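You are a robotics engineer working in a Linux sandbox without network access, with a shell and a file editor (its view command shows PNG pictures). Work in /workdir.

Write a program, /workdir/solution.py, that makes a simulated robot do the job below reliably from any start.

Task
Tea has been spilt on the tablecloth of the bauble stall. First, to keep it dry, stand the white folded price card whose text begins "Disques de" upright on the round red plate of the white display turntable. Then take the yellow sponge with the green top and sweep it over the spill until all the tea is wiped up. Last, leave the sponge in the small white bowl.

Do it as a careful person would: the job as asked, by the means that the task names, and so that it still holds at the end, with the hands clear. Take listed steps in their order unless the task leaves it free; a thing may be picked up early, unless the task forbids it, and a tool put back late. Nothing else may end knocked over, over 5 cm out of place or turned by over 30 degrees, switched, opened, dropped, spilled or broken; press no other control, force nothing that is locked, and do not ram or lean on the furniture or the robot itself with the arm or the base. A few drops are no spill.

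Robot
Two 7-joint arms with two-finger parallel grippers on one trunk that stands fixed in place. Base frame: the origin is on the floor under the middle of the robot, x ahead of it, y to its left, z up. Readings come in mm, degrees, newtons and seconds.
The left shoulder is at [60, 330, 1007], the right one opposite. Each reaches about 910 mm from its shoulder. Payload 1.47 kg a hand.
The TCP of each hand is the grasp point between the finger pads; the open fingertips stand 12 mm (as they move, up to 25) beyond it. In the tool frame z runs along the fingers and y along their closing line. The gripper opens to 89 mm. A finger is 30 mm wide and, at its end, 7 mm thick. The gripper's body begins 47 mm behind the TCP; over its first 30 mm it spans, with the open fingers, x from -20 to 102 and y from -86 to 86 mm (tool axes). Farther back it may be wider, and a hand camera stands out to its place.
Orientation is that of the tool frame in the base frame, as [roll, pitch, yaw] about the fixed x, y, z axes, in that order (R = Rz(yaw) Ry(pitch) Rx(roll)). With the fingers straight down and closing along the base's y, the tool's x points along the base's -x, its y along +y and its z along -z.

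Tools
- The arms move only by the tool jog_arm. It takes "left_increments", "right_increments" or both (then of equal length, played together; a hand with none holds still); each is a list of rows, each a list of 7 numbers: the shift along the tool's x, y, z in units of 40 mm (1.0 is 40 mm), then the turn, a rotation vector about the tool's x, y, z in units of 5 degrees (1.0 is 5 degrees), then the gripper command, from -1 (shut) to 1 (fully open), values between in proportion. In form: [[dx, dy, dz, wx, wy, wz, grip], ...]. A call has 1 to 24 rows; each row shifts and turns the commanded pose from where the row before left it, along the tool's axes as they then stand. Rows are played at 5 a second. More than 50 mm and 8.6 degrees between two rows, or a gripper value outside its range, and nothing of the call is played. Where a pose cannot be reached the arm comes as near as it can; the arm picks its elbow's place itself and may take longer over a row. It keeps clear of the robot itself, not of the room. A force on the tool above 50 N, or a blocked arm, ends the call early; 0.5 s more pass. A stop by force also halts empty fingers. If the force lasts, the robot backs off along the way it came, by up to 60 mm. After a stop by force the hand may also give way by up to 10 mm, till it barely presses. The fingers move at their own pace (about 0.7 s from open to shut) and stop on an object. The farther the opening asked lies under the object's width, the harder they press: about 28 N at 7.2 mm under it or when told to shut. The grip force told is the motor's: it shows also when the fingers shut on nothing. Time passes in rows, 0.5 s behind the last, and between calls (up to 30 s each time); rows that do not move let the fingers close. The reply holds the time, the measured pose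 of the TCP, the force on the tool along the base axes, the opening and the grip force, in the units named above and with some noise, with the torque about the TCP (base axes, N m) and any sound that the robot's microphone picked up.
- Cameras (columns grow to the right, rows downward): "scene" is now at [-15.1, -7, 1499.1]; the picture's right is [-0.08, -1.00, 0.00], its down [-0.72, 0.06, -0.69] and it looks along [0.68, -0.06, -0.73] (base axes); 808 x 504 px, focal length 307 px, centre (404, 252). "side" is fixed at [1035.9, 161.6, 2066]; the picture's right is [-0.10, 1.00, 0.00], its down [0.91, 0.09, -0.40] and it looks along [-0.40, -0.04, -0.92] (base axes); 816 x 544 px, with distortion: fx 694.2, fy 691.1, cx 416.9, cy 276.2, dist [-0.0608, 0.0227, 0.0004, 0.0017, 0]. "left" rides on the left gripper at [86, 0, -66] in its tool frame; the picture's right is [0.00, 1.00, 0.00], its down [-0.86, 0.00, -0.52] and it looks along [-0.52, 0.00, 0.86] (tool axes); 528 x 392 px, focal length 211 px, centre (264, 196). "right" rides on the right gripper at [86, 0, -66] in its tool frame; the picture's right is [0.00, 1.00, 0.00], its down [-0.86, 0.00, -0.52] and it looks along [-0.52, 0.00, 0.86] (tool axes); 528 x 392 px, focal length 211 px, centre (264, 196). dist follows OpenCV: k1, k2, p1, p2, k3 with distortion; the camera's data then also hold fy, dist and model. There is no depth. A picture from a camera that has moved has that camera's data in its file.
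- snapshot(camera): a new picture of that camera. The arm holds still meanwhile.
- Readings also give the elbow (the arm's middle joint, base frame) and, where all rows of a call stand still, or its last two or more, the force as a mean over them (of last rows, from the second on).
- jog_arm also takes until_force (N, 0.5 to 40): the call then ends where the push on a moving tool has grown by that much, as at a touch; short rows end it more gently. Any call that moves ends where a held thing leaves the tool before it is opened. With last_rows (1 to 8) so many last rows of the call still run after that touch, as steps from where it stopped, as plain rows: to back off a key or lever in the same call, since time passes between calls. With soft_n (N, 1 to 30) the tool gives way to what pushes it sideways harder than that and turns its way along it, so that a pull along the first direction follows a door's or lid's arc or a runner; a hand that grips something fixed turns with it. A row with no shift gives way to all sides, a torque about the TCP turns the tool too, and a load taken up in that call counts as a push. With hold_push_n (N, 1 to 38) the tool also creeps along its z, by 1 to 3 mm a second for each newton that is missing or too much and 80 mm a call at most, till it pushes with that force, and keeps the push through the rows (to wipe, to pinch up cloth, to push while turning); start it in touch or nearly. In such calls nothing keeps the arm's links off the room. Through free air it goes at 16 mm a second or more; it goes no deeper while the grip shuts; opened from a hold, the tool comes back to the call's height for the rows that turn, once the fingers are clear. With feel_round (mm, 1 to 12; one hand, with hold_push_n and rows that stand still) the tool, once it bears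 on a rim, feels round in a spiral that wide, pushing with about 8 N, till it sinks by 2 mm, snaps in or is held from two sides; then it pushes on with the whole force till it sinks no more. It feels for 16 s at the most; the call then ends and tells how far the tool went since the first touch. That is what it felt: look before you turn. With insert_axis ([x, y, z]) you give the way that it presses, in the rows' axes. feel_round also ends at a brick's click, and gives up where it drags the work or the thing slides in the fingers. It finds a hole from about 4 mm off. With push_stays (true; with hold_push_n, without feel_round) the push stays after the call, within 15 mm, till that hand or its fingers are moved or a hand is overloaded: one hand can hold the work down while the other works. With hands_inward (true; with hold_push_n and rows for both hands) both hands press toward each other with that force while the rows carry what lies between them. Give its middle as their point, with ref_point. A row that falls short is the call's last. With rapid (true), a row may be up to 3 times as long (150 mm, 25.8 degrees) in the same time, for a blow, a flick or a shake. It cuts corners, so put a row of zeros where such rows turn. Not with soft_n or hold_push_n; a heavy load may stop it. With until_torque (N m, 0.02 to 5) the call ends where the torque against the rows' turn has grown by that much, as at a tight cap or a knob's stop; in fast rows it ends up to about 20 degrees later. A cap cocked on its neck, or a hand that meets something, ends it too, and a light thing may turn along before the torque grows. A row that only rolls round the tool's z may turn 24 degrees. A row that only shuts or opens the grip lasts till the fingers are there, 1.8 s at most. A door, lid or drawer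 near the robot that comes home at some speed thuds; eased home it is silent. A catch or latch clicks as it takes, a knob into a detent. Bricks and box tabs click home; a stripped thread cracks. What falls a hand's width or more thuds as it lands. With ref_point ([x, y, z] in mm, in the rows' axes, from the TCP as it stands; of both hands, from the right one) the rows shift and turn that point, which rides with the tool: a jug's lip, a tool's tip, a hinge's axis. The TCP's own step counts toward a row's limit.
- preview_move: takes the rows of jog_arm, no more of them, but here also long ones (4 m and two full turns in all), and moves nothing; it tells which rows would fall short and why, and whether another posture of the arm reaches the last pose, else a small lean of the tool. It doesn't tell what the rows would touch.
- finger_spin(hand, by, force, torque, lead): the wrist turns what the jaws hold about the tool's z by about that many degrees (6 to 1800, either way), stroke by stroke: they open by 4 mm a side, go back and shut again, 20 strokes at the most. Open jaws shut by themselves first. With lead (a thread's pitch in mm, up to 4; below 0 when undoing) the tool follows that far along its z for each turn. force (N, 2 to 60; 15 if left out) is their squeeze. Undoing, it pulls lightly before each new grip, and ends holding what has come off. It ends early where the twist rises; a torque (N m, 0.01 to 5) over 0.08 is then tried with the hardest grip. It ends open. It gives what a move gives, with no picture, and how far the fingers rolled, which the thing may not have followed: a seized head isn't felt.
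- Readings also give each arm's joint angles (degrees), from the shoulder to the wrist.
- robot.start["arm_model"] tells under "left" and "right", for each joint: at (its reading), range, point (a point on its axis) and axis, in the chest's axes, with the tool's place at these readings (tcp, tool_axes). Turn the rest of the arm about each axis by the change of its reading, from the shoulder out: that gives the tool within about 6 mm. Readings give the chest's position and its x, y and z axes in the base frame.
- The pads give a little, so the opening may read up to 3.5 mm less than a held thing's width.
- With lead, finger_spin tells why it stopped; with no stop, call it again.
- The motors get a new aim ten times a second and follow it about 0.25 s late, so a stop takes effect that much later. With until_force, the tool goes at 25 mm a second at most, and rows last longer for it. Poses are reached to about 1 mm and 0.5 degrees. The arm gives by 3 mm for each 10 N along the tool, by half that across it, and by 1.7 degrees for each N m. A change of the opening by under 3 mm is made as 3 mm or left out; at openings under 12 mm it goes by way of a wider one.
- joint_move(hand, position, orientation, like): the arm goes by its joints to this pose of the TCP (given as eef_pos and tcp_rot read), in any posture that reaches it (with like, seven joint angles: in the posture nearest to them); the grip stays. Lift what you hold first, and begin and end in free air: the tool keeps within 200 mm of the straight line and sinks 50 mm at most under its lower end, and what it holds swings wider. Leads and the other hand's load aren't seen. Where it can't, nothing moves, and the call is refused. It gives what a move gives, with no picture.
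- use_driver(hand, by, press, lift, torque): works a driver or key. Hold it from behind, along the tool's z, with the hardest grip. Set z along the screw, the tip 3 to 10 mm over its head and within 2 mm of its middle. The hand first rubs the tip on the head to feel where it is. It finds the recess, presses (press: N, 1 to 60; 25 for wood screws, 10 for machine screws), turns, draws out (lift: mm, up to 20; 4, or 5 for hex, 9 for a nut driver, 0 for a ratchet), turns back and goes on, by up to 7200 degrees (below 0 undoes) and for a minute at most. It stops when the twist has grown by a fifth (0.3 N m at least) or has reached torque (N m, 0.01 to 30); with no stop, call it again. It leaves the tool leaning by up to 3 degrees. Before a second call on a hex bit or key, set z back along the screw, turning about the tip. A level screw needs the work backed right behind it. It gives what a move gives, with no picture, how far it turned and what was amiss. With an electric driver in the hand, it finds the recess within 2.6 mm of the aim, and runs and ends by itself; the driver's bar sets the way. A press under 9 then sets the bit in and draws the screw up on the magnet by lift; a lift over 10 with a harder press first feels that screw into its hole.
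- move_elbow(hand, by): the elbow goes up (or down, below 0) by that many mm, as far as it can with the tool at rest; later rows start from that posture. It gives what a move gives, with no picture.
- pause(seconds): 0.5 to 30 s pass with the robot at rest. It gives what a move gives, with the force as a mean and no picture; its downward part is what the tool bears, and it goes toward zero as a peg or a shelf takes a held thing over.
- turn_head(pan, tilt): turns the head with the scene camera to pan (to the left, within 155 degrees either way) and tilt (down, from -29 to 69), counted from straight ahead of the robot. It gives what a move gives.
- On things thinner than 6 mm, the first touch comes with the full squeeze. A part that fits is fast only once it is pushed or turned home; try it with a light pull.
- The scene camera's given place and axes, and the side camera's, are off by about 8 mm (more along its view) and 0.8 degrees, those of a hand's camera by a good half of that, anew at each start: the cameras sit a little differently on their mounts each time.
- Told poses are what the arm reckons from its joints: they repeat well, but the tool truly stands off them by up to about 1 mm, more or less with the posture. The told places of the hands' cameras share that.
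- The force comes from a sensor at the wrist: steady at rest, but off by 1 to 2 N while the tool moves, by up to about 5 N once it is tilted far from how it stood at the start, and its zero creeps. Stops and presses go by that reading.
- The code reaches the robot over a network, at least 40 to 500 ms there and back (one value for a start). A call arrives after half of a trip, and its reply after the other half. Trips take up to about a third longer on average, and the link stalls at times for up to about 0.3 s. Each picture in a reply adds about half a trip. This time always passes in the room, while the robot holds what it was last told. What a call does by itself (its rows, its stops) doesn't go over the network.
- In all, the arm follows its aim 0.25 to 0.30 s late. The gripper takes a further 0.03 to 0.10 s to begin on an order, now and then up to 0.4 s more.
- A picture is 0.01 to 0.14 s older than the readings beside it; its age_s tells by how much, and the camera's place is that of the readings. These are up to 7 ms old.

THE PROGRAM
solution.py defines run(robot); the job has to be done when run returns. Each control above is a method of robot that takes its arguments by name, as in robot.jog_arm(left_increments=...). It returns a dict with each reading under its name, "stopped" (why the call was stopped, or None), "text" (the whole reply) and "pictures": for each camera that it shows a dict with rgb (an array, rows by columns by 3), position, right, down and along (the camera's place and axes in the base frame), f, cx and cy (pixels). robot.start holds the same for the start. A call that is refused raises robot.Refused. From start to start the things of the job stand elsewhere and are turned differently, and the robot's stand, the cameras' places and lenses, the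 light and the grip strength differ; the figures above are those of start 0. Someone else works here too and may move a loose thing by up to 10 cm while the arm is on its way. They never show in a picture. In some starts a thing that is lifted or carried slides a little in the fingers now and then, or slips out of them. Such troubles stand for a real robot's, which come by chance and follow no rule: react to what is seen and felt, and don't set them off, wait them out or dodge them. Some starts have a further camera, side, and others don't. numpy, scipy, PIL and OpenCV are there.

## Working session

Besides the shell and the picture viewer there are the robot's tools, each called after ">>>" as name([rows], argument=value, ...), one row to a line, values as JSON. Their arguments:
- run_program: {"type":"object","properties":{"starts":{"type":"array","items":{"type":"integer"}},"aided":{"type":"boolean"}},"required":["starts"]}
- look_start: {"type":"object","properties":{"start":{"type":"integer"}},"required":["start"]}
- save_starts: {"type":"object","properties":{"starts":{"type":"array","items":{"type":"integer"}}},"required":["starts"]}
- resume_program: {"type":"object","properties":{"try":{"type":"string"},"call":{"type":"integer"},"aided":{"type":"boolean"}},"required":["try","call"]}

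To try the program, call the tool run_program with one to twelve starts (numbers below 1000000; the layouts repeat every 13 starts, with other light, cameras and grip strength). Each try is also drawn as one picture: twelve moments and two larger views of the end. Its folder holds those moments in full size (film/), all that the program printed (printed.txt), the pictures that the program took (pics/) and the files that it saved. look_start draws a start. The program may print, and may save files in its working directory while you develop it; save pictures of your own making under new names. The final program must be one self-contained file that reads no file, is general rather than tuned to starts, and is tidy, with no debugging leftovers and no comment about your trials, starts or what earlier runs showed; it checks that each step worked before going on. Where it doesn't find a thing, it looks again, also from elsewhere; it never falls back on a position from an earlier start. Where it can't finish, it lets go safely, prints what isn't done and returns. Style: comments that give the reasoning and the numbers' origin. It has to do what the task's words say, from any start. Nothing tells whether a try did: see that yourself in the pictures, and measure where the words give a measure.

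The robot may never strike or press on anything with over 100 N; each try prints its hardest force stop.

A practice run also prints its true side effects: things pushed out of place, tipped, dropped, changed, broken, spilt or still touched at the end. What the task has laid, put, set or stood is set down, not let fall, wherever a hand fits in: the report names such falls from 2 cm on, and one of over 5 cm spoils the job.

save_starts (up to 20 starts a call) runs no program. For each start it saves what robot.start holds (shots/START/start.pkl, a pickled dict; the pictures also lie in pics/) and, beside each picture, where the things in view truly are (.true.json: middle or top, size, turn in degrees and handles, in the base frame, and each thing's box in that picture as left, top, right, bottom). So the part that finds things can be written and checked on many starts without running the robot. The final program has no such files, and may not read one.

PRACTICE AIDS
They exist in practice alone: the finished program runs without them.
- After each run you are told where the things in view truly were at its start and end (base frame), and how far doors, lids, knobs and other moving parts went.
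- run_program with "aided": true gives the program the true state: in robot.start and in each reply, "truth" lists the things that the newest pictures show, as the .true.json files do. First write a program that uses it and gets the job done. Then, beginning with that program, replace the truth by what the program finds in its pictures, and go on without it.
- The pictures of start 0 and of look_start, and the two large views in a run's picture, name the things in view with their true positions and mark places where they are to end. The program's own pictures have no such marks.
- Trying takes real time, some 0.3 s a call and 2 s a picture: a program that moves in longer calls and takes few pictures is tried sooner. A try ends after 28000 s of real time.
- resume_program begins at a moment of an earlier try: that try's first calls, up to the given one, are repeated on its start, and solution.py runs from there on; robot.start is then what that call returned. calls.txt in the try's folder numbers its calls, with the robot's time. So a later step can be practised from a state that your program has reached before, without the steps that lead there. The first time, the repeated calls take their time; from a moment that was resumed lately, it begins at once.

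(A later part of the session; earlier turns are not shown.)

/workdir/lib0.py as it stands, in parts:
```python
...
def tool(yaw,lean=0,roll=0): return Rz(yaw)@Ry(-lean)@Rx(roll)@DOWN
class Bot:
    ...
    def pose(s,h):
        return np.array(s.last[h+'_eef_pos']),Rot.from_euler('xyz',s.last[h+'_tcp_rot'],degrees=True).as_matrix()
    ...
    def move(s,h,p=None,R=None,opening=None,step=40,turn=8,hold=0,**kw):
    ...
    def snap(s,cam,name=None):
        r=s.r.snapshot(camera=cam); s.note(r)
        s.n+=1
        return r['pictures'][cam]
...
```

View /workdir/view/m1.png

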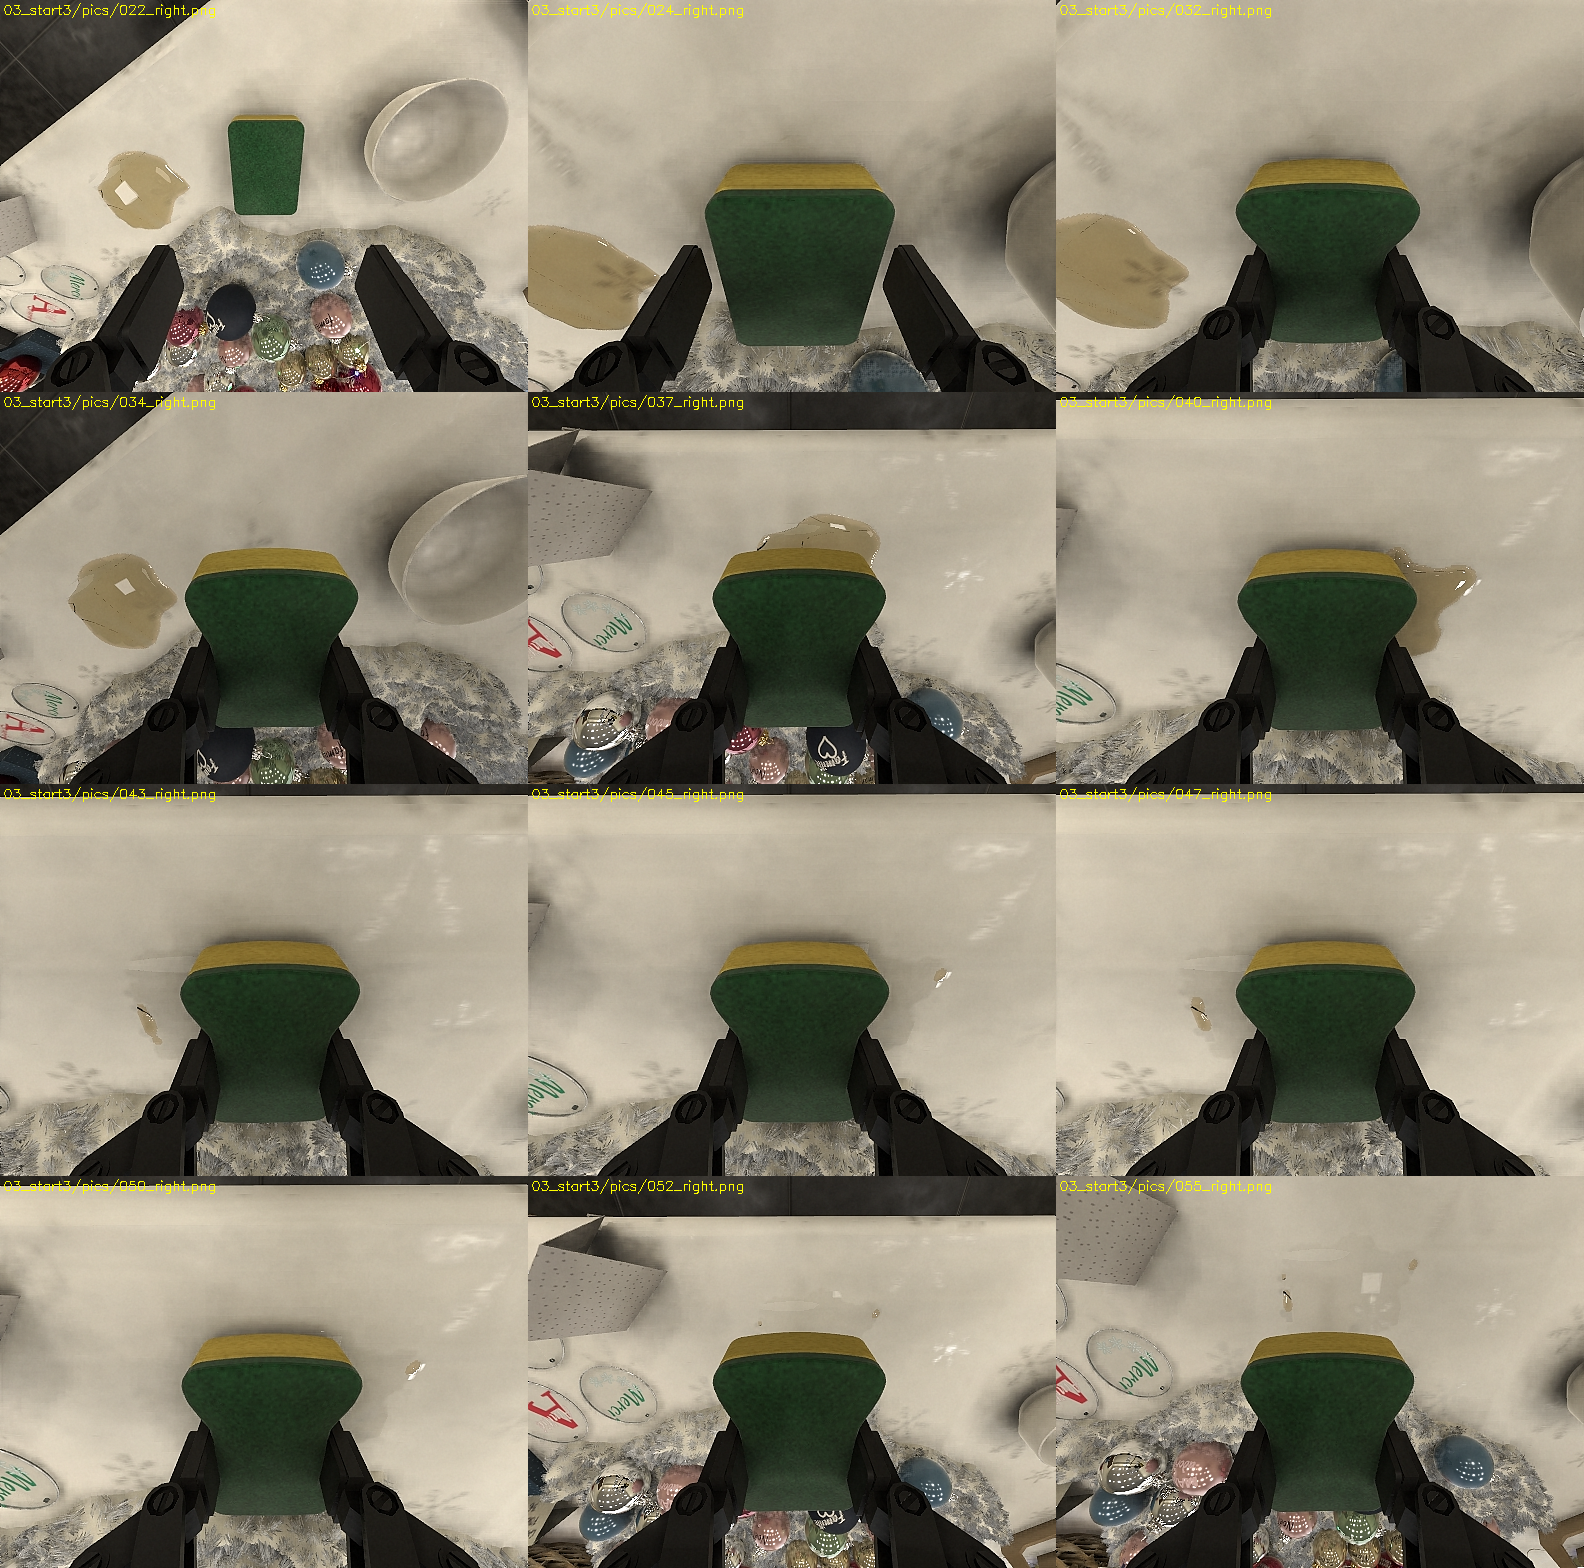

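```bash
cd /workdir; cat > exp.py <<'E'
def run(robot):
    b=Bot(robot); log=[]
    def shot(h,tag):
        p=b.snap(h); log.append(dict(tag=tag,hand=h,pic=p,pose=b.pose(h),opening=b.last[h+'_opening'],truth=dict(b.truth)))
        return p
    c=b.truth['christmas disc price card']; C=np.array(c['centre'])
    k=[600,516,461,524,522,617,464,554,558,527,565,-1,511].index(int(C[0])) if int(C[1])!=-246 else 11
    depth=[812,797][k%2]; target=[11,14,17,20][(k//2)%4]
    print('depth',depth,'target',target)
    try:
        b.move('left',[540,300,1010],tool(15)); shot('left','survey')
        b.move('right',[540,-200,1010],tool(-10)); shot('right','survey'); shot('scene' if 0 else 'left','survey2')
        b.move('right',[520,-20,1010],tool(0)); shot('right','survey')
        B=b.truth['weighing bowl']['centre']
        b.move('right',[480,-330,1010],tool(-35)); shot('right','survey')
        b.move('left',[min(B[0],640),B[1],930],tool(30)); shot('left','bowl')
        P=b.truth['turntable']['top']
        b.move('left',[P[0],P[1],930],tool(70)); shot('left','plate')
        for i in range(3):
            c=b.truth['christmas disc price card']; C=np.array(c['centre']); yaw=(c['yaw']+200)%180-200
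            b.move('right',[C[0],C[1],930],tool(yaw),opening=89); shot('right','card930')
            b.move('right',[C[0],C[1],865],tool(yaw)); shot('right','card865')
            if np.linalg.norm(C-b.truth['christmas disc price card']['centre'])<3: break
            print('MOVED',C,b.truth['christmas disc price card'])
        b.move('right',[C[0],C[1],depth],tool(yaw),step=15,opening=60); shot('right','cardat')
        o={812:27,797:37}[depth]
        while o>5:
            r=b.move('right',opening=o,hold=2); print('GRIP',o,r['right_opening'],r['right_grasp_force'])
            if r['right_grasp_force']>target-2: break
            o-=3.05
        r=b.move('right',[C[0],C[1],depth+40],tool(yaw),step=15); shot('right','held'); print(b.truth['christmas disc price card'])
        for i in range(3):
            if r['stopped']: break
            r=b.move('right',[C[0]+20,C[1]+40,depth+40],tool(yaw-20),step=10)
            if r['stopped']: break
            r=b.move('right',[C[0],C[1],depth+40],tool(yaw),step=10)
        shot('right','held'); print(b.truth['christmas disc price card'])
        if not r['stopped']:
            b.move('right',[C[0],C[1],depth+8],tool(yaw),step=15)
            b.move('right',[C[0],C[1],depth-6],tool(yaw),step=2,until_force=2)
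        else: print('SLIP')
        b.move('right',opening=55,hold=2)
        b.move('right',[C[0],C[1],900],tool(yaw),step=25); shot('right','after');print(b.truth['christmas disc price card'])
    finally:
        pickle.dump(log,open('log.pkl','wb'))
E
cat lib0.py exp.py > solution.py
```

```text
(no output)
```

>>> run_program(starts=[0,2,4,6,7,9], aided=true)

```text
start 0: the program ran to its end; ended at 68 s after 39 calls; force stops 0; side effects: card left broken; sponge was laid on the spill, not wiped over it; picture: runs/004_start0/film.png
truly, at the start (base frame, mm): christmas disc price card middle [600.0, -243.0, 787.0], turned -159.0 degrees; turntable top [621.0, 458.0, 796.0], turned -103.0 degrees; sponge middle [730.0, 152.0, 766.0]; weighing bowl middle [565.0, 11.0, 774.0], turned -149.0 degrees; turntable switch middle [543.0, 483.0, 767.0], slid to 0.0 (shut 0.0, open 14.0); turntable plate middle [621.0, 458.0, 792.0], turned to 0.0 degrees (shut 0.0, open 360.0); display turntable middle [621.0, 458.0, 768.0], turned -103.0 degrees
truly, at the end (base frame, mm): christmas disc price card middle [600.0, -244.0, 787.0], turned -159.0 degrees; turntable top [621.0, 458.0, 796.0], turned -103.0 degrees; sponge middle [730.0, 152.0, 766.0]; weighing bowl middle [565.0, 11.0, 774.0], turned -149.0 degrees; turntable plate middle [621.0, 458.0, 792.0], turned to 0.0 degrees (shut 0.0, open 360.0); display turntable middle [621.0, 458.0, 768.0], turned -103.0 degrees; acrylic disc middle [644.0, -337.0, 751.0], turned -52.0 degrees; turntable switch middle [543.0, 483.0, 767.0], slid to 0.0 (shut 0.0, open 14.0); bauble middle [753.0, -273.0, 790.0], turned -33.0 degrees; bauble cap middle [773.0, -243.0, 797.0], turned -33.0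 degrees; bauble middle [770.0, -203.0, 787.0], turned -32.0 degrees; bauble middle [741.0, -97.0, 814.0], turned -27.0 degrees; bauble cap middle [776.0, -323.0, 795.0], turned -36.0 degrees; bauble middle [754.0, -353.0, 789.0], turned -36.0 degrees; acrylic disc middle [567.0, -403.0, 751.0], turned -60.0 degrees; bauble cap middle [788.0, -173.0, 794.0], turned -32.0 degrees
truly, parts that move: turntable switch slides from 0 (shut) to 14 (open) mm: 0 at the start, 0 to 0 on the way, 0 at the end; turntable plate turns from 0 (shut) to 360 (open) degrees: 0 at the start, 0 to 0 on the way, 0 at the end; cash box key turns from 0 (shut) to 90 (open) degrees: 0 at the start, 0 to 0 on the way, 0 at the end
{'name': 'christmas disc price card', 'centre': [600.0, -244.0, 828.0], 'size': [74.0, 51.0, 74.0], 'yaw': -159.0, 'tilt': 1, 'foot_top_z': [791.0, 866.0]}
t48.4 right want [ 620. -203.  852.] got [619.9, -203.0, 851.1] rot [179.9, -0.1, 1.2] F [0.3, 0.1, 0.0] op 15.5 gf 12.4 q [47.1, 33.6, -40.9, 99.7, 25.7, 56.4, -4.9] stop None pics []
t50.3 right want [ 600. -243.  852.] got [599.8, -242.7, 852.9] rot [180.0, 0.1, 20.9] F [0.0, 0.3, -0.3] op 15.5 gf 12.3 q [45.2, 28.0, -40.7, 107.0, 22.4, 53.3, -26.8] stop None pics []
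t52.3 right want [ 620. -203.  852.] got [620.3, -203.2, 850.9] rot [-179.9, 0.1, 1.0] F [0.0, 0.0, -0.1] op 15.5 gf 12.8 q [47.2, 34.0, -41.3, 99.4, 26.4, 56.8, -5.2] stop None pics []
t54.4 right want [ 600. -243.  852.] got [599.5, -243.4, 852.1] rot [-179.9, 0.0, 20.9] F [0.2, 0.2, -0.3] op 16.0 gf 12.4 q [44.0, 27.5, -39.4, 107.2, 21.7, 52.9, -26.4] stop None pics []
t56.4 right want [ 620. -203.  852.] got [620.8, -203.1, 853.2] rot [179.9, -0.1, 0.9] F [0.2, 0.3, -0.3] op 15.5 gf 12.3 q [47.9, 34.0, -42.2, 99.4, 26.6, 57.0, -5.1] stop None pics []
t58.3 right want [ 600. -243.  852.] got [599.2, -242.7, 851.3] rot [180.0, 0.0, 21.1] F [0.2, 0.7, -0.2] op 16.0 gf 12.7 q [44.7, 27.7, -40.0, 107.4, 22.0, 52.8, -26.8] stop None pics []
{'name': 'christmas disc price card', 'centre': [600.0, -243.0, 827.0], 'size': [74.0, 51.0, 74.0], 'yaw': -159.0, 'tilt': 1, 'foot_top_z': [790.0, 865.0]}
t60.5 right want [ 600. -243.  820.] got [601.2, -242.8, 820.4] rot [180.0, 0.0, 21.0] F [0.3, 0.2, -0.1] op 15.5 gf 12.4 q [42.9, 30.9, -37.7, 108.1, 24.5, 49.3, -28.2] stop None pics []
t63.0 right want [ 600. -243.  806.] got [599.9, -242.9, 811.5] rot [180.0, 0.0, 21.1] F [-0.1, 0.4, 0.2] op 15.5 gf 12.9 q [42.4, 31.6, -37.0, 108.5, 25.1, 48.1, -28.7] stop stopped in row 8 (right hand): the force on the tool changed by as much as was asked; the commanded pose now lies on the row's line, as far along as the tool got pics []
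t65.0 right want [ 599.9 -242.9  811.5] got [600.1, -243.0, 811.5] rot [180.0, 0.0, 21.1] F [-0.1, 0.4, 0.2] op 54.7 gf 0.0 q [42.4, 31.6, -37.0, 108.5, 25.1, 48.1, -28.7] stop None pics []
t66.9 right want [ 600. -243.  900.] got [600.2, -243.5, 899.7] rot [180.0, -0.1, 21.0] F [0.1, 0.3, 0.0] op 54.7 gf 0.1 q [44.7, 23.2, -40.5, 104.3, 17.4, 58.8, -23.7] stop None pics []
{'name': 'christmas disc price card', 'centre': [600.0, -244.0, 787.0], 'size': [74.0, 51.0, 74.0], 'yaw': -159.0, 'tilt': 0, 'foot_top_z': [750.0, 824.0]}

start 2: the program ran to its end; ended at 57 s after 40 calls; force stops 0; side effects: card left broken; sponge was laid on the spill, not wiped over it; picture: runs/004_start2/film.png
truly, at the start (base frame, mm): christmas disc price card middle [461.0, -222.0, 787.0], turned -93.0 degrees; turntable top [514.0, 434.0, 796.0], turned -45.0 degrees; sponge middle [468.0, 103.0, 766.0]; weighing bowl middle [608.0, 152.0, 774.0], turned -112.0 degrees; bauble middle [691.0, -96.0, 814.0], turned -27.0 degrees; turntable switch middle [452.0, 381.0, 767.0], slid to 0.0 (shut 0.0, open 14.0); turntable plate middle [514.0, 434.0, 792.0], turned to 0.0 degrees (shut 0.0, open 360.0); bauble cap middle [707.0, -65.0, 823.0], turned -27.0 degrees; display turntable middle [514.0, 434.0, 768.0], turned -45.0 degrees; bauble middle [720.0, -203.0, 787.0], turned -32.0 degrees; bauble cap middle [723.0, -243.0, 797.0], turned -33.0 degrees; bauble cap middle [738.0, -173.0, 794.0], turned -32.0 degrees; bauble middle [703.0, -273.0, 790.0], turned -33.0 degrees; acrylic disc middle [594.0, -337.0, 751.0], turned -52.0 degrees; bauble middle [699.0, 20.0, 786.0], turned -25.0 degrees; bauble middle [768.0, -246.0, 787.0], turned -87.0 degrees
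truly, at the end (base frame, mm): christmas disc price card middle [461.0, -222.0, 787.0], turned -93.0 degrees; turntable top [514.0, 434.0, 796.0], turned -45.0 degrees; sponge middle [468.0, 103.0, 766.0]; weighing bowl middle [608.0, 152.0, 774.0], turned -112.0 degrees; turntable plate middle [514.0, 434.0, 792.0], turned to 0.0 degrees (shut 0.0, open 360.0); display turntable middle [514.0, 434.0, 768.0], turned -45.0 degrees; turntable switch middle [452.0, 381.0, 767.0], slid to 0.0 (shut 0.0, open 14.0); acrylic disc middle [594.0, -337.0, 751.0], turned -52.0 degrees; acrylic disc middle [517.0, -403.0, 751.0], turned -60.0 degrees; bauble middle [703.0, -273.0, 790.0], turned -33.0 degrees; bauble middle [691.0, -96.0, 814.0], turned -27.0 degrees; bauble cap middle [723.0, -243.0, 797.0], turned -33.0 degrees; bauble middle [720.0, -203.0, 787.0], turned -32.0 degrees; wooden peg middle [413.0, -463.0, 746.0], turned -90.0 degrees; bauble middle [704.0, -353.0, 789.0], turned -36.0 degrees; bauble cap middle [738.0, -173.0, 794.0], turned -32.0 degrees
truly, parts that move: turntable switch slides from 0 (shut) to 14 (open) mm: 0 at the start, 0 to 0 on the way, 0 at the end; turntable plate turns from 0 (shut) to 360 (open) degrees: 0 at the start, 0 to 0 on the way, 0 at the end
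op None pics []
{'name': 'christmas disc price card', 'centre': [461.0, -221.0, 829.0], 'size': [74.0, 51.0, 74.0], 'yaw': -93.0, 'tilt': 1, 'foot_top_z': [791.0, 866.0]}
t39.2 right want [ 481. -182.  852.] got [480.9, -181.5, 851.2] rot [180.0, 0.0, 67.3] F [0.1, -0.4, 0.3] op 16.0 gf 12.3 q [2.2, 5.4, 17.4, 131.4, -2.4, 43.4, -46.1] stop None pics []
t41.1 right want [ 461. -222.  852.] got [460.8, -222.2, 852.5] rot [-179.8, 0.1, 86.8] F [0.1, 0.2, 0.1] op 16.0 gf 12.4 q [-0.8, -0.1, 15.9, 137.7, -0.1, 42.7, -71.7] stop None pics []
t42.9 right want [ 481. -182.  852.] got [480.9, -182.3, 851.7] rot [179.7, -0.2, 67.1] F [0.2, 0.5, 0.5] op 16.0 gf 12.7 q [2.1, 5.1, 17.3, 131.9, -2.3, 42.8, -46.0] stop None pics []
t44.8 right want [ 461. -222.  852.] got [460.7, -221.5, 852.3] rot [-180.0, 0.1, 87.1] F [0.2, 0.3, 0.2] op 16.0 gf 12.7 q [-0.7, -0.2, 15.9, 137.9, 0.0, 42.4, -72.0] stop None pics []
t46.7 right want [ 481. -182.  852.] got [481.3, -182.2, 851.8] rot [-179.9, 0.1, 67.2] F [0.2, 0.2, 0.0] op 16.0 gf 12.7 q [2.2, 5.5, 17.2, 131.3, -2.4, 43.6, -46.0] stop None pics []
t48.6 right want [ 461. -222.  852.] got [460.9, -222.2, 851.5] rot [-180.0, 0.0, 86.5] F [0.1, 0.2, 0.2] op 16.0 gf 12.4 q [-0.7, -0.2, 15.8, 138.0, 0.0, 42.2, -71.5] stop None pics []
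{'name': 'christmas disc price card', 'centre': [461.0, -223.0, 828.0], 'size': [74.0, 51.0, 74.0], 'yaw': -94.0, 'tilt': 0, 'foot_top_z': [791.0, 865.0]}
t50.6 right want [ 461. -222.  820.] got [461.0, -222.1, 820.3] rot [-180.0, 0.0, 87.0] F [0.2, 0.4, 0.1] op 16.0 gf 12.5 q [-0.6, 4.1, 15.6, 139.4, -1.9, 36.7, -70.5] stop None pics []
t52.9 right want [ 461. -222.  806.] got [460.7, -222.1, 810.7] rot [-180.0, 0.0, 87.0] F [0.0, 0.2, 0.8] op 16.0 gf 12.1 q [-0.5, 5.5, 15.5, 139.8, -2.6, 34.9, -70.0] stop stopped in row 7 (right hand): the force on the tool changed by as much as was asked; the commanded pose now lies on the row's line, as far along as the tool got pics []
t54.8 right want [ 460.7 -222.1  810.7] got [460.7, -222.1, 810.7] rot [-180.0, 0.0, 87.0] F [-0.1, 0.2, 0.7] op 55.2 gf 0.0 q [-0.5, 5.5, 15.5, 139.8, -2.6, 35.0, -70.0] stop None pics []
t56.4 right want [ 461. -222.  900.] got [460.3, -222.1, 899.5] rot [-180.0, 0.0, 87.0] F [0.3, -0.2, -0.3] op 55.2 gf 0.1 q [-0.5, -5.6, 15.4, 134.8, 1.9, 50.6, -73.3] stop None pics []
{'name': 'christmas disc price card', 'centre': [461.0, -222.0, 787.0], 'size': [74.0, 51.0, 74.0], 'yaw': -93.0, 'tilt': 0, 'foot_top_z': [750.0, 824.0]}

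start 4: the program ran to its end; ended at 67 s after 44 calls; force stops 0; side effects: card left broken; sponge was laid on the spill, not wiped over it; picture: runs/004_start4/film.png
truly, at the start (base frame, mm): christmas disc price card middle [522.0, -217.0, 787.0], turned 3.0 degrees; turntable top [612.0, 540.0, 796.0], turned 4.0 degrees; sponge middle [585.0, 44.0, 766.0]; weighing bowl middle [614.0, 200.0, 774.0], turned 169.0 degrees; bauble middle [741.0, -47.0, 814.0], turned -27.0 degrees; bauble cap middle [757.0, -15.0, 823.0], turned -27.0 degrees; acrylic disc middle [644.0, -287.0, 751.0], turned -52.0 degrees; acrylic disc middle [567.0, -353.0, 751.0], turned -60.0 degrees; bauble middle [753.0, -223.0, 790.0], turned -33.0 degrees; bauble middle [770.0, -153.0, 787.0], turned -32.0 degrees; bauble cap middle [773.0, -193.0, 797.0], turned -33.0 degrees; bauble cap middle [788.0, -123.0, 794.0], turned -32.0 degrees; wooden peg middle [463.0, -413.0, 746.0], turned -90.0 degrees; bauble middle [749.0, 70.0, 786.0], turned -25.0 degrees; turntable switch middle [611.0, 458.0, 767.0], slid to 0.0 (shut 0.0, open 14.0); bauble cap middle [776.0, -273.0, 795.0], turned -36.0 degrees
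truly, at the end (base frame, mm): christmas disc price card middle [589.0, -162.0, 787.0], turned 1.0 degrees; turntable top [612.0, 540.0, 796.0], turned 4.0 degrees; sponge middle [585.0, 44.0, 766.0]; weighing bowl middle [614.0, 200.0, 774.0], turned 169.0 degrees; turntable plate middle [612.0, 540.0, 792.0], turned to 0.0 degrees (shut 0.0, open 360.0); display turntable middle [612.0, 540.0, 768.0], turned 4.0 degrees; turntable switch middle [611.0, 458.0, 767.0], slid to 0.0 (shut 0.0, open 14.0); acrylic disc middle [644.0, -287.0, 751.0], turned -52.0 degrees; bauble middle [753.0, -223.0, 790.0], turned -33.0 degrees; bauble middle [741.0, -47.0, 814.0], turned -27.0 degrees; bauble cap middle [773.0, -193.0, 797.0], turned -33.0 degrees; bauble middle [770.0, -153.0, 787.0], turned -32.0 degrees; bauble cap middle [788.0, -123.0, 794.0], turned -32.0 degrees; bauble cap middle [757.0, -15.0, 823.0], turned -27.0 degrees; bauble cap middle [776.0, -273.0, 795.0], turned -36.0 degrees; acrylic disc middle [567.0, -353.0, 751.0], turned -60.0 degrees
truly, parts that move: turntable switch slides from 0 (shut) to 14 (open) mm: 0 at the start, 0 to 0 on the way, 0 at the end; turntable plate turns from 0 (shut) to 360 (open) degrees: 0 at the start, 0 to 0 on the way, 0 at the end; cash box key turns from 0 (shut) to 90 (open) degrees: 0 at the start, 0 to 0 on the way, 0 at the end
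, 14.4] stop None pics []
{'name': 'christmas disc price card', 'centre': [588.0, -162.0, 828.0], 'size': [74.0, 51.0, 74.0], 'yaw': 1.0, 'tilt': 0, 'foot_top_z': [791.0, 865.0]}
t48.5 right want [ 609. -122.  852.] got [609.8, -122.0, 852.3] rot [-179.9, 0.0, -19.3] F [-0.1, -0.2, -0.2] op 16.1 gf 23.8 q [27.7, 29.4, -8.3, 96.8, 5.1, 54.1, 36.8] stop None pics []
t50.4 right want [ 589. -162.  852.] got [589.0, -161.5, 852.0] rot [180.0, 0.1, 1.2] F [0.2, 0.0, 0.2] op 15.7 gf 23.9 q [22.7, 23.6, -5.6, 105.6, 2.9, 51.1, 14.6] stop None pics []
t52.3 right want [ 609. -122.  852.] got [609.3, -123.0, 851.3] rot [179.9, 0.1, -19.1] F [0.1, -0.5, -0.2] op 16.1 gf 23.4 q [27.3, 29.5, -8.0, 96.7, 4.8, 54.2, 36.7] stop None pics []
t54.2 right want [ 589. -162.  852.] got [588.5, -161.3, 852.5] rot [180.0, -0.1, 0.9] F [-0.1, 0.1, 0.1] op 15.7 gf 24.0 q [22.5, 23.3, -5.3, 105.9, 2.7, 50.8, 15.0] stop None pics []
t56.1 right want [ 609. -122.  852.] got [609.0, -121.3, 851.7] rot [180.0, 0.0, -18.8] F [-0.1, 0.0, -0.2] op 15.7 gf 23.5 q [27.2, 29.4, -7.6, 96.8, 4.6, 54.1, 36.7] stop None pics []
t58.0 right want [ 589. -162.  852.] got [588.8, -162.0, 852.4] rot [180.0, -0.2, 1.0] F [-0.2, -0.2, -0.1] op 15.7 gf 24.0 q [22.2, 23.3, -5.0, 106.0, 2.4, 50.6, 15.0] stop None pics []
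{'name': 'christmas disc price card', 'centre': [588.0, -162.0, 828.0], 'size': [74.0, 51.0, 74.0], 'yaw': 1.0, 'tilt': 0, 'foot_top_z': [791.0, 865.0]}
t60.3 right want [ 589. -162.  820.] got [588.6, -161.9, 820.2] rot [179.8, 0.1, 0.9] F [-0.3, -0.4, 0.1] op 15.7 gf 23.8 q [22.0, 26.5, -4.8, 107.0, 2.8, 46.9, 14.9] stop None pics []
t62.6 right want [ 589. -162.  806.] got [589.1, -162.4, 811.2] rot [179.7, 0.3, 0.9] F [-0.3, -0.2, 0.5] op 16.1 gf 24.2 q [21.9, 27.6, -4.7, 106.9, 2.8, 46.0, 14.8] stop stopped in row 8 (right hand): the force on the tool changed by as much as was asked; the commanded pose now lies on the row's line, as far along as the tool got pics []
t64.6 right want [ 589.1 -162.4  811.2] got [589.2, -162.3, 811.2] rot [179.7, 0.3, 0.9] F [-0.2, -0.1, 0.1] op 54.9 gf 0.0 q [21.9, 27.6, -4.7, 106.9, 2.8, 46.0, 14.8] stop None pics []
t66.4 right want [ 589. -162.  900.] got [588.3, -162.6, 900.2] rot [-179.6, 0.0, 0.9] F [-0.1, -0.1, -0.1] op 54.9 gf 0.0 q [21.6, 19.6, -4.7, 103.0, 2.3, 57.4, 15.0] stop None pics []
{'name': 'christmas disc price card', 'centre': [589.0, -162.0, 787.0], 'size': [74.0, 51.0, 74.0], 'yaw': 1.0, 'tilt': 0, 'foot_top_z': [750.0, 824.0]}

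start 6: the program ran to its end; ended at 64 s after 40 calls; force stops 0; side effects: card left broken; sponge was laid on the spill, not wiped over it; picture: runs/004_start6/film.png
truly, at the start (base frame, mm): christmas disc price card middle [464.0, -216.0, 787.0], turned 70.0 degrees; turntable top [567.0, 522.0, 796.0], turned -43.0 degrees; sponge middle [506.0, 37.0, 766.0]; weighing bowl middle [516.0, 170.0, 774.0], turned -91.0 degrees; turntable switch middle [506.0, 467.0, 767.0], slid to 0.0 (shut 0.0, open 14.0); turntable plate middle [567.0, 522.0, 792.0], turned to 0.0 degrees (shut 0.0, open 360.0); display turntable middle [567.0, 522.0, 768.0], turned -43.0 degrees; bauble middle [691.0, -47.0, 814.0], turned -27.0 degrees; bauble cap middle [707.0, -15.0, 823.0], turned -27.0 degrees; acrylic disc middle [594.0, -287.0, 751.0], turned -52.0 degrees; bauble middle [720.0, -153.0, 787.0], turned -32.0 degrees; bauble middle [703.0, -223.0, 790.0], turned -33.0 degrees; bauble cap middle [723.0, -193.0, 797.0], turned -33.0 degrees; bauble cap middle [738.0, -123.0, 794.0], turned -32.0 degrees; acrylic disc middle [517.0, -353.0, 751.0], turned -60.0 degrees; bauble cap middle [714.0, 101.0, 795.0], turned -25.0 degrees
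truly, at the end (base frame, mm): christmas disc price card middle [465.0, -216.0, 787.0], turned 70.0 degrees; turntable top [567.0, 522.0, 796.0], turned -43.0 degrees; sponge middle [506.0, 37.0, 766.0]; weighing bowl middle [516.0, 170.0, 774.0], turned -91.0 degrees; turntable plate middle [567.0, 522.0, 792.0], turned to 0.0 degrees (shut 0.0, open 360.0); display turntable middle [567.0, 522.0, 768.0], turned -43.0 degrees; turntable switch middle [506.0, 467.0, 767.0], slid to 0.0 (shut 0.0, open 14.0); acrylic disc middle [517.0, -353.0, 751.0], turned -60.0 degrees; acrylic disc middle [594.0, -287.0, 751.0], turned -52.0 degrees; wooden peg middle [413.0, -413.0, 746.0], turned -90.0 degrees; bauble middle [703.0, -223.0, 790.0], turned -33.0 degrees; acrylic disc middle [619.0, -391.0, 751.0], turned -62.0 degrees; bauble cap middle [723.0, -193.0, 797.0], turned -33.0 degrees; bauble middle [704.0, -303.0, 789.0], turned -36.0 degrees; bauble middle [720.0, -153.0, 787.0], turned -32.0 degrees; bauble cap middle [726.0, -273.0, 795.0], turned -36.0 degrees
truly, parts that move: turntable switch slides from 0 (shut) to 14 (open) mm: 0 at the start, 0 to 0 on the way, 0 at the end; turntable plate turns from 0 (shut) to 360 (open) degrees: 0 at the start, 0 to 0 on the way, 0 at the end; cash box key turns from 0 (shut) to 90 (open) degrees: 0 at the start, 0 to 0 on the way, 0 at the end
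ne pics []
{'name': 'christmas disc price card', 'centre': [464.0, -217.0, 828.0], 'size': [74.0, 51.0, 74.0], 'yaw': 70.0, 'tilt': 0, 'foot_top_z': [791.0, 866.0]}
t43.8 right want [ 484. -176.  852.] got [484.7, -174.8, 852.2] rot [-179.7, -0.1, 49.6] F [0.3, -0.2, 0.0] op 15.6 gf 23.3 q [23.8, 6.1, -3.9, 130.1, 1.1, 43.8, -30.5] stop None pics []
t45.8 right want [ 464. -216.  852.] got [464.3, -217.0, 852.1] rot [-179.9, 0.0, 70.0] F [0.2, -0.2, 0.1] op 16.0 gf 22.9 q [20.6, 0.6, -5.0, 137.0, 0.2, 42.4, -54.5] stop None pics []
t47.9 right want [ 484. -176.  852.] got [483.6, -175.3, 852.4] rot [-180.0, -0.1, 50.1] F [0.4, -0.2, 0.1] op 15.6 gf 23.1 q [23.3, 5.8, -3.3, 130.4, 0.5, 43.7, -30.4] stop None pics []
t49.9 right want [ 464. -216.  852.] got [463.8, -217.2, 851.3] rot [179.9, 0.1, 69.8] F [-0.1, -0.2, -0.3] op 16.0 gf 22.5 q [20.2, 0.6, -4.5, 137.1, -0.2, 42.3, -54.0] stop None pics []
t52.0 right want [ 484. -176.  852.] got [483.8, -174.7, 852.4] rot [-180.0, 0.3, 50.6] F [-0.1, -0.2, 0.0] op 15.6 gf 23.2 q [22.8, 6.1, -2.7, 130.1, 0.2, 44.1, -30.6] stop None pics []
t54.1 right want [ 464. -216.  852.] got [463.8, -216.5, 852.0] rot [179.9, -0.4, 69.8] F [0.1, -0.1, -0.3] op 16.0 gf 22.9 q [19.6, 0.4, -3.9, 137.3, 0.4, 42.0, -54.5] stop None pics []
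{'name': 'christmas disc price card', 'centre': [464.0, -217.0, 828.0], 'size': [74.0, 51.0, 74.0], 'yaw': 70.0, 'tilt': 0, 'foot_top_z': [791.0, 865.0]}
t56.5 right want [ 464. -216.  820.] got [463.5, -216.3, 819.5] rot [179.8, 0.2, 69.8] F [0.2, -0.3, 0.3] op 15.6 gf 23.0 q [19.6, 4.7, -3.7, 138.6, 0.1, 36.6, -54.0] stop None pics []
t58.8 right want [ 464. -216.  806.] got [464.8, -215.8, 811.4] rot [-179.9, -0.3, 70.2] F [0.1, -0.2, 0.6] op 16.0 gf 22.4 q [19.3, 6.1, -3.5, 138.6, 1.1, 35.2, -55.4] stop stopped in row 7 (right hand): the force on the tool changed by as much as was asked; the commanded pose now lies on the row's line, as far along as the tool got pics []
t60.9 right want [ 464.8 -215.8  811.4] got [464.1, -215.7, 811.6] rot [-179.9, -0.2, 70.3] F [0.2, -0.3, 0.2] op 54.7 gf 0.1 q [19.3, 6.0, -3.5, 138.8, 1.0, 35.2, -55.3] stop None pics []
t62.8 right want [ 464. -216.  900.] got [464.6, -216.1, 900.7] rot [-180.0, 0.3, 69.7] F [0.5, -0.3, 0.0] op 54.7 gf 0.0 q [19.0, -4.3, -3.2, 133.3, -0.6, 51.1, -53.5] stop None pics []
{'name': 'christmas disc price card', 'centre': [465.0, -216.0, 787.0], 'size': [74.0, 51.0, 74.0], 'yaw': 70.0, 'tilt': 0, 'foot_top_z': [750.0, 824.0]}

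start 7: the program ran to its end; ended at 53 s after 47 calls; force stops 0; side effects: card left broken; sponge was laid on the spill, not wiped over it; picture: runs/004_start7/film.png
truly, at the start (base frame, mm): christmas disc price card middle [554.0, -313.0, 787.0], turned 74.0 degrees; turntable top [632.0, 407.0, 796.0], turned -145.0 degrees; sponge middle [621.0, -41.0, 766.0]; weighing bowl middle [555.0, 166.0, 774.0], turned -93.0 degrees; bauble middle [741.0, -147.0, 814.0], turned -27.0 degrees; acrylic disc middle [644.0, -387.0, 751.0], turned -52.0 degrees; bauble cap middle [757.0, -115.0, 823.0], turned -27.0 degrees; acrylic disc middle [567.0, -453.0, 751.0], turned -60.0 degrees; bauble middle [753.0, -323.0, 790.0], turned -33.0 degrees; bauble middle [770.0, -253.0, 787.0], turned -32.0 degrees; bauble cap middle [773.0, -293.0, 797.0], turned -33.0 degrees; bauble cap middle [788.0, -223.0, 794.0], turned -32.0 degrees; bauble cap middle [776.0, -373.0, 795.0], turned -36.0 degrees; bauble middle [754.0, -403.0, 789.0], turned -36.0 degrees; wooden peg middle [463.0, -513.0, 746.0], turned -90.0 degrees; bauble middle [818.0, -297.0, 787.0], turned -87.0 degrees
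truly, at the end (base frame, mm): christmas disc price card middle [587.0, -258.0, 787.0], turned 73.0 degrees; turntable top [632.0, 407.0, 796.0], turned -145.0 degrees; sponge middle [621.0, -41.0, 766.0]; weighing bowl middle [555.0, 166.0, 774.0], turned -93.0 degrees; turntable plate middle [632.0, 407.0, 792.0], turned to 0.0 degrees (shut 0.0, open 360.0); display turntable middle [632.0, 407.0, 768.0], turned -145.0 degrees; bauble middle [741.0, -147.0, 814.0], turned -27.0 degrees; acrylic disc middle [644.0, -387.0, 751.0], turned -52.0 degrees; bauble middle [753.0, -323.0, 790.0], turned -33.0 degrees; bauble middle [770.0, -253.0, 787.0], turned -32.0 degrees; bauble cap middle [773.0, -293.0, 797.0], turned -33.0 degrees; bauble cap middle [788.0, -223.0, 794.0], turned -32.0 degrees; bauble cap middle [757.0, -115.0, 823.0], turned -27.0 degrees; bauble cap middle [776.0, -373.0, 795.0], turned -36.0 degrees; acrylic disc middle [567.0, -453.0, 751.0], turned -60.0 degrees; bauble middle [754.0, -403.0, 789.0], turned -36.0 degrees
truly, parts that move: turntable plate turns from 0 (shut) to 360 (open) degrees: 0 at the start, 0 to 0 on the way, 0 at the end; turntable switch slides from 0 (shut) to 14 (open) mm: 0 at the start, 0 to 0 on the way, 0 at the end; cash box key turns from 0 (shut) to 90 (open) degrees: 0 at the start, 0 to 0 on the way, 0 at the end; cash box lid turns from 0 (shut) to 105 (open) degrees: -0 at the start, -0 to -0 on the way, -0 at the end

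{'name': 'christmas disc price card', 'centre': [587.0, -257.0, 828.0], 'size': [74.0, 51.0, 74.0], 'yaw': 73.0, 'tilt': 1, 'foot_top_z': [791.0, 866.0]}
t38.3 right want [ 607. -216.  837.] got [607.1, -216.0, 837.1] rot [-179.9, -0.2, 53.2] F [0.2, 0.3, -0.2] op 16.0 gf 27.4 q [56.5, 38.1, -53.2, 103.7, 36.4, 56.9, -65.0] stop None pics []
t39.9 right want [ 587. -256.  837.] got [587.2, -255.4, 837.1] rot [-179.8, 0.1, 72.9] F [0.6, 0.3, 0.2] op 16.0 gf 28.1 q [54.8, 32.4, -52.6, 110.4, 32.0, 53.4, -86.4] stop None pics []
t41.6 right want [ 607. -216.  837.] got [606.8, -216.3, 836.4] rot [179.8, 0.1, 53.0] F [-0.1, 0.3, -0.2] op 16.0 gf 28.0 q [56.4, 37.9, -52.8, 103.9, 35.7, 56.5, -64.2] stop None pics []
t43.2 right want [ 587. -256.  837.] got [586.2, -255.7, 837.2] rot [-179.9, -0.4, 73.2] F [0.1, 0.3, 0.3] op 15.6 gf 27.9 q [54.4, 31.7, -52.0, 111.1, 32.0, 52.7, -86.9] stop None pics []
t44.9 right want [ 607. -216.  837.] got [608.2, -215.8, 837.4] rot [179.9, 0.1, 52.9] F [-0.3, 0.4, 0.3] op 16.0 gf 27.7 q [56.7, 38.6, -53.5, 103.2, 36.4, 57.3, -64.5] stop None pics []
t46.6 right want [ 587. -256.  837.] got [586.6, -256.3, 836.5] rot [179.9, 0.0, 72.8] F [0.1, 0.2, 0.6] op 16.0 gf 28.2 q [54.4, 31.7, -51.8, 111.1, 31.3, 52.3, -86.1] stop None pics []
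{'name': 'christmas disc price card', 'centre': [586.0, -258.0, 827.0], 'size': [74.0, 51.0, 74.0], 'yaw': 73.0, 'tilt': 1, 'foot_top_z': [790.0, 865.0]}
t48.1 right want [ 587. -256.  805.] got [587.2, -256.4, 805.3] rot [180.0, 0.1, 73.4] F [0.3, 0.0, 0.5] op 16.0 gf 28.0 q [52.7, 35.4, -49.5, 111.5, 35.3, 49.6, -89.0] stop None pics []
t50.1 right want [ 587. -256.  791.] got [587.5, -256.4, 796.2] rot [180.0, 0.1, 72.9] F [0.1, 0.2, 0.3] op 16.0 gf 28.4 q [51.9, 36.3, -48.5, 111.5, 36.0, 48.7, -89.0] stop stopped in row 7 (right hand): the force on the tool changed by as much as was asked; the commanded pose now lies on the row's line, as far along as the tool got pics []
t51.5 right want [ 587.5 -256.4  796.2] got [587.5, -256.5, 796.2] rot [180.0, 0.1, 72.9] F [0.1, 0.3, 0.2] op 54.8 gf 0.1 q [51.9, 36.3, -48.5, 111.5, 36.1, 48.7, -89.0] stop None pics []
t53.2 right want [ 587. -256.  900.] got [586.4, -255.6, 900.0] rot [180.0, 0.1, 72.9] F [0.3, 0.7, 0.3] op 54.8 gf 0.1 q [58.3, 26.2, -57.2, 107.6, 25.3, 60.1, -82.3] stop None pics []
{'name': 'christmas disc price card', 'centre': [587.0, -258.0, 787.0], 'size': [74.0, 51.0, 74.0], 'yaw': 73.0, 'tilt': 0, 'foot_top_z': [750.0, 824.0]}

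start 9: the program ran to its end; ended at 33 s after 30 calls; force stops 0; side effects: card left broken; sponge was laid on the spill, not wiped over it; picture: runs/004_start9/film.png
truly, at the start (base frame, mm): christmas disc price card middle [527.0, -251.0, 787.0], turned -81.0 degrees; turntable top [560.0, 397.0, 796.0], turned -85.0 degrees; sponge middle [618.0, -11.0, 766.0]; weighing bowl middle [720.0, 179.0, 774.0], turned -38.0 degrees; turntable switch middle [478.0, 397.0, 767.0], slid to 0.0 (shut 0.0, open 14.0); turntable plate middle [560.0, 397.0, 792.0], turned to 0.0 degrees (shut 0.0, open 360.0); display turntable middle [560.0, 397.0, 768.0], turned -85.0 degrees; bauble middle [741.0, -96.0, 814.0], turned -27.0 degrees; bauble cap middle [757.0, -65.0, 823.0], turned -27.0 degrees; bauble cap middle [764.0, 51.0, 795.0], turned -25.0 degrees; bauble middle [749.0, 20.0, 786.0], turned -25.0 degrees; acrylic disc middle [644.0, -337.0, 751.0], turned -52.0 degrees; bauble middle [770.0, -203.0, 787.0], turned -32.0 degrees; acrylic disc middle [567.0, -403.0, 751.0], turned -60.0 degrees; bauble cap middle [788.0, -173.0, 794.0], turned -32.0 degrees; bauble middle [753.0, -273.0, 790.0], turned -33.0 degrees
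truly, at the end (base frame, mm): christmas disc price card middle [528.0, -249.0, 787.0], turned -80.0 degrees; turntable top [560.0, 397.0, 796.0], turned -85.0 degrees; sponge middle [618.0, -11.0, 766.0]; weighing bowl middle [720.0, 179.0, 774.0], turned -38.0 degrees; turntable plate middle [560.0, 397.0, 792.0], turned to 0.0 degrees (shut 0.0, open 360.0); display turntable middle [560.0, 397.0, 768.0], turned -85.0 degrees; turntable switch middle [478.0, 397.0, 767.0], slid to 0.0 (shut 0.0, open 14.0); acrylic disc middle [644.0, -337.0, 751.0], turned -52.0 degrees; acrylic disc middle [567.0, -403.0, 751.0], turned -60.0 degrees; bauble middle [753.0, -273.0, 790.0], turned -33.0 degrees; bauble cap middle [773.0, -243.0, 797.0], turned -33.0 degrees; wooden peg middle [463.0, -463.0, 746.0], turned -90.0 degrees; bauble middle [770.0, -203.0, 787.0], turned -32.0 degrees; bauble middle [754.0, -353.0, 789.0], turned -36.0 degrees; bauble middle [741.0, -96.0, 814.0], turned -27.0 degrees; bauble cap middle [776.0, -323.0, 795.0], turned -36.0 degrees
truly, parts that move: turntable switch slides from 0 (shut) to 14 (open) mm: 0 at the start, 0 to 0 on the way, 0 at the end; turntable plate turns from 0 (shut) to 360 (open) degrees: 0 at the start, 0 to 0 on the way, 0 at the end
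ics []
t20.8 right want [ 526.9 -250.7  797.2] got [526.8, -250.6, 797.1] rot [179.7, 0.3, 99.2] F [-0.1, 0.2, 0.6] op 37.0 gf 0.1 q [27.9, 16.9, -18.1, 127.6, 8.2, 36.3, -95.3] stop None pics []
GRIP 37 37.0 0.1
t22.2 right want [ 526.8 -250.6  797.1] got [526.8, -250.6, 797.1] rot [179.7, 0.3, 99.2] F [-0.2, 0.0, 0.5] op 34.0 gf 0.0 q [27.9, 16.9, -18.1, 127.6, 8.2, 36.3, -95.3] stop None pics []
GRIP 33.95 34.0 0.0
t23.8 right want [ 526.8 -250.6  797.1] got [526.8, -250.7, 797.1] rot [179.7, 0.3, 99.2] F [-0.2, -0.1, 0.6] op 32.0 gf 3.7 q [27.9, 16.9, -18.1, 127.6, 8.2, 36.3, -95.3] stop stopped in row 3 (right hand): the held thing left the tool; the commanded pose is now the measured one pics []
GRIP 30.900000000000002 32.0 3.7
t25.3 right want [ 526.8 -250.7  797.1] got [526.8, -250.7, 797.2] rot [179.7, 0.3, 99.2] F [0.1, 0.2, 0.7] op 29.0 gf 4.5 q [27.9, 16.9, -18.1, 127.6, 8.2, 36.3, -95.3] stop stopped in row 3 (right hand): the held thing left the tool; the commanded pose is now the measured one pics []
GRIP 27.85 29.0 4.5
t27.2 right want [ 526.8 -250.7  797.2] got [526.8, -250.7, 797.3] rot [179.7, 0.3, 99.2] F [-0.3, 0.0, 0.3] op 28.1 gf 10.9 q [27.9, 16.9, -18.1, 127.6, 8.2, 36.3, -95.3] stop stopped in row 3 (right hand): the held thing left the tool; the commanded pose is now the measured one pics []
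GRIP 24.8 28.1 10.9
t28.6 right want [ 527. -251.  837.] got [526.8, -251.4, 837.0] rot [-179.9, -0.1, 99.2] F [-0.7, -0.1, -0.1] op 27.1 gf 0.0 q [28.0, 12.0, -18.8, 126.0, 5.8, 42.8, -93.9] stop stopped in row 3 (right hand): the held thing left the tool; the commanded pose is now the measured one pics []
{'name': 'christmas disc price card', 'centre': [528.0, -249.0, 787.0], 'size': [74.0, 51.0, 74.0], 'yaw': -80.0, 'tilt': 0, 'foot_top_z': [750.0, 824.0]}
{'name': 'christmas disc price card', 'centre': [528.0, -249.0, 787.0], 'size': [74.0, 51.0, 74.0], 'yaw': -80.0, 'tilt': 0, 'foot_top_z': [750.0, 824.0]}
SLIP
t31.0 right want [ 526.8 -251.4  837. ] got [526.8, -251.4, 837.0] rot [-179.9, -0.1, 99.2] F [-0.5, -0.1, -0.2] op 55.1 gf 0.0 q [28.0, 12.0, -18.8, 126.0, 5.8, 42.8, -93.9] stop None pics []
t32.3 right want [ 527. -251.  900.] got [526.4, -251.5, 899.7] rot [-179.9, -0.1, 99.2] F [-0.3, 0.1, -0.1] op 55.1 gf 0.1 q [28.1, 5.5, -19.0, 122.4, 2.4, 52.5, -91.4] stop None pics []
{'name': 'christmas disc price card', 'centre': [528.0, -249.0, 787.0], 'size': [74.0, 51.0, 74.0], 'yaw': -80.0, 'tilt': 0, 'foot_top_z': [750.0, 824.0]}
```

```bash
cd /workdir; for s in 0 2 4 6 7 9; do echo "== $s"; grep -E "^(depth|GRIP|MOVED|SLIP)" runs/004_start$s/printed.txt | cut -c1-150; grep -c "left the tool" runs/004_start$s/printed.txt; done; ls runs/004_start0; grep -B3 MOVED runs/004_start4/printed.txt | cut -c1-120
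```

```text
== 0
depth 812 target 11
GRIP 27 26.7 0.0
GRIP 23.95 23.9 0.3
GRIP 20.9 21.1 2.5
GRIP 17.849999999999998 20.4 6.5
GRIP 14.799999999999997 16.8 6.9
GRIP 11.749999999999996 15.5 12.2
1
== 2
depth 812 target 14
GRIP 27 26.8 0.1
GRIP 23.95 24.4 0.7
GRIP 20.9 22.4 1.8
GRIP 17.849999999999998 20.0 4.4
GRIP 14.799999999999997 18.8 6.8
GRIP 11.749999999999996 17.6 11.6
GRIP 8.699999999999996 16.0 12.7
0
== 4
depth 812 target 17
MOVED [ 522. -217.  787.] {'name': 'christmas disc price card', 'centre': [589.0, -162.0, 787.0], 'size': [74.0, 51.0, 74.0], 'yaw': 1.0, 'tilt': 0, '
GRIP 27 26.9 0.0
GRIP 23.95 24.5 1.6
GRIP 20.9 22.8 3.2
GRIP 17.849999999999998 19.2 2.7
GRIP 14.799999999999997 17.1 7.3
GRIP 11.749999999999996 15.7 10.3
GRIP 8.699999999999996 15.7 24.3
1
== 6
depth 812 target 20
GRIP 27 26.9 0.1
GRIP 23.95 24.0 0.4
GRIP 20.9 21.6 2.0
GRIP 17.849999999999998 19.6 4.6
GRIP 14.799999999999997 18.0 8.2
GRIP 11.749999999999996 16.8 13.9
GRIP 8.699999999999996 15.6 22.8
0
== 7
depth 797 target 20
MOVED [ 554. -313.  787.] {'name': 'christmas disc price card', 'centre': [587.0, -256.0, 787.0], 'size': [74.0, 51.0, 74.0], 'yaw': 73.0, 'tilt': 0, 
GRIP 37 36.8 0.0
GRIP 33.95 34.0 0.3
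GRIP 30.900000000000002 31.6 2.1
GRIP 27.85 30.4 8.5
GRIP 24.8 30.0 13.7
GRIP 21.75 23.6 8.7
GRIP 18.7 21.6 11.6
GRIP 15.649999999999999 19.6 14.2
GRIP 12.599999999999998 16.8 15.7
GRIP 9.549999999999997 16.0 27.4
3
== 9
depth 797 target 11
GRIP 37 37.0 0.1
GRIP 33.95 34.0 0.0
GRIP 30.900000000000002 32.0 3.7
GRIP 27.85 29.0 4.5
GRIP 24.8 28.1 10.9
SLIP
4
calls.txt
film
film.png
log.pkl
pics
printed.txt
solution.py
t16.7 left want [612. 540. 930.] got [612.6, 541.7, 930.6] rot [-180.0, -0.2, -110.1] F [-0.1, -0.2, -0.3] op 88.9 gf 0.
t22.6 right want [ 522. -217.  930.] got [521.8, -218.4, 929.5] rot [179.8, 0.3, 3.0] F [0.0, 0.0, 0.0] op 88.9 gf 0.0 q
t24.6 right want [ 522. -217.  865.] got [521.5, -217.1, 864.7] rot [-180.0, -0.1, 3.0] F [-0.1, -0.1, 0.1] op 88.9 gf 0
MOVED [ 522. -217.  787.] {'name': 'christmas disc price card', 'centre': [589.0, -162.0, 787.0], 'size': [74.0, 51.0, 7
```

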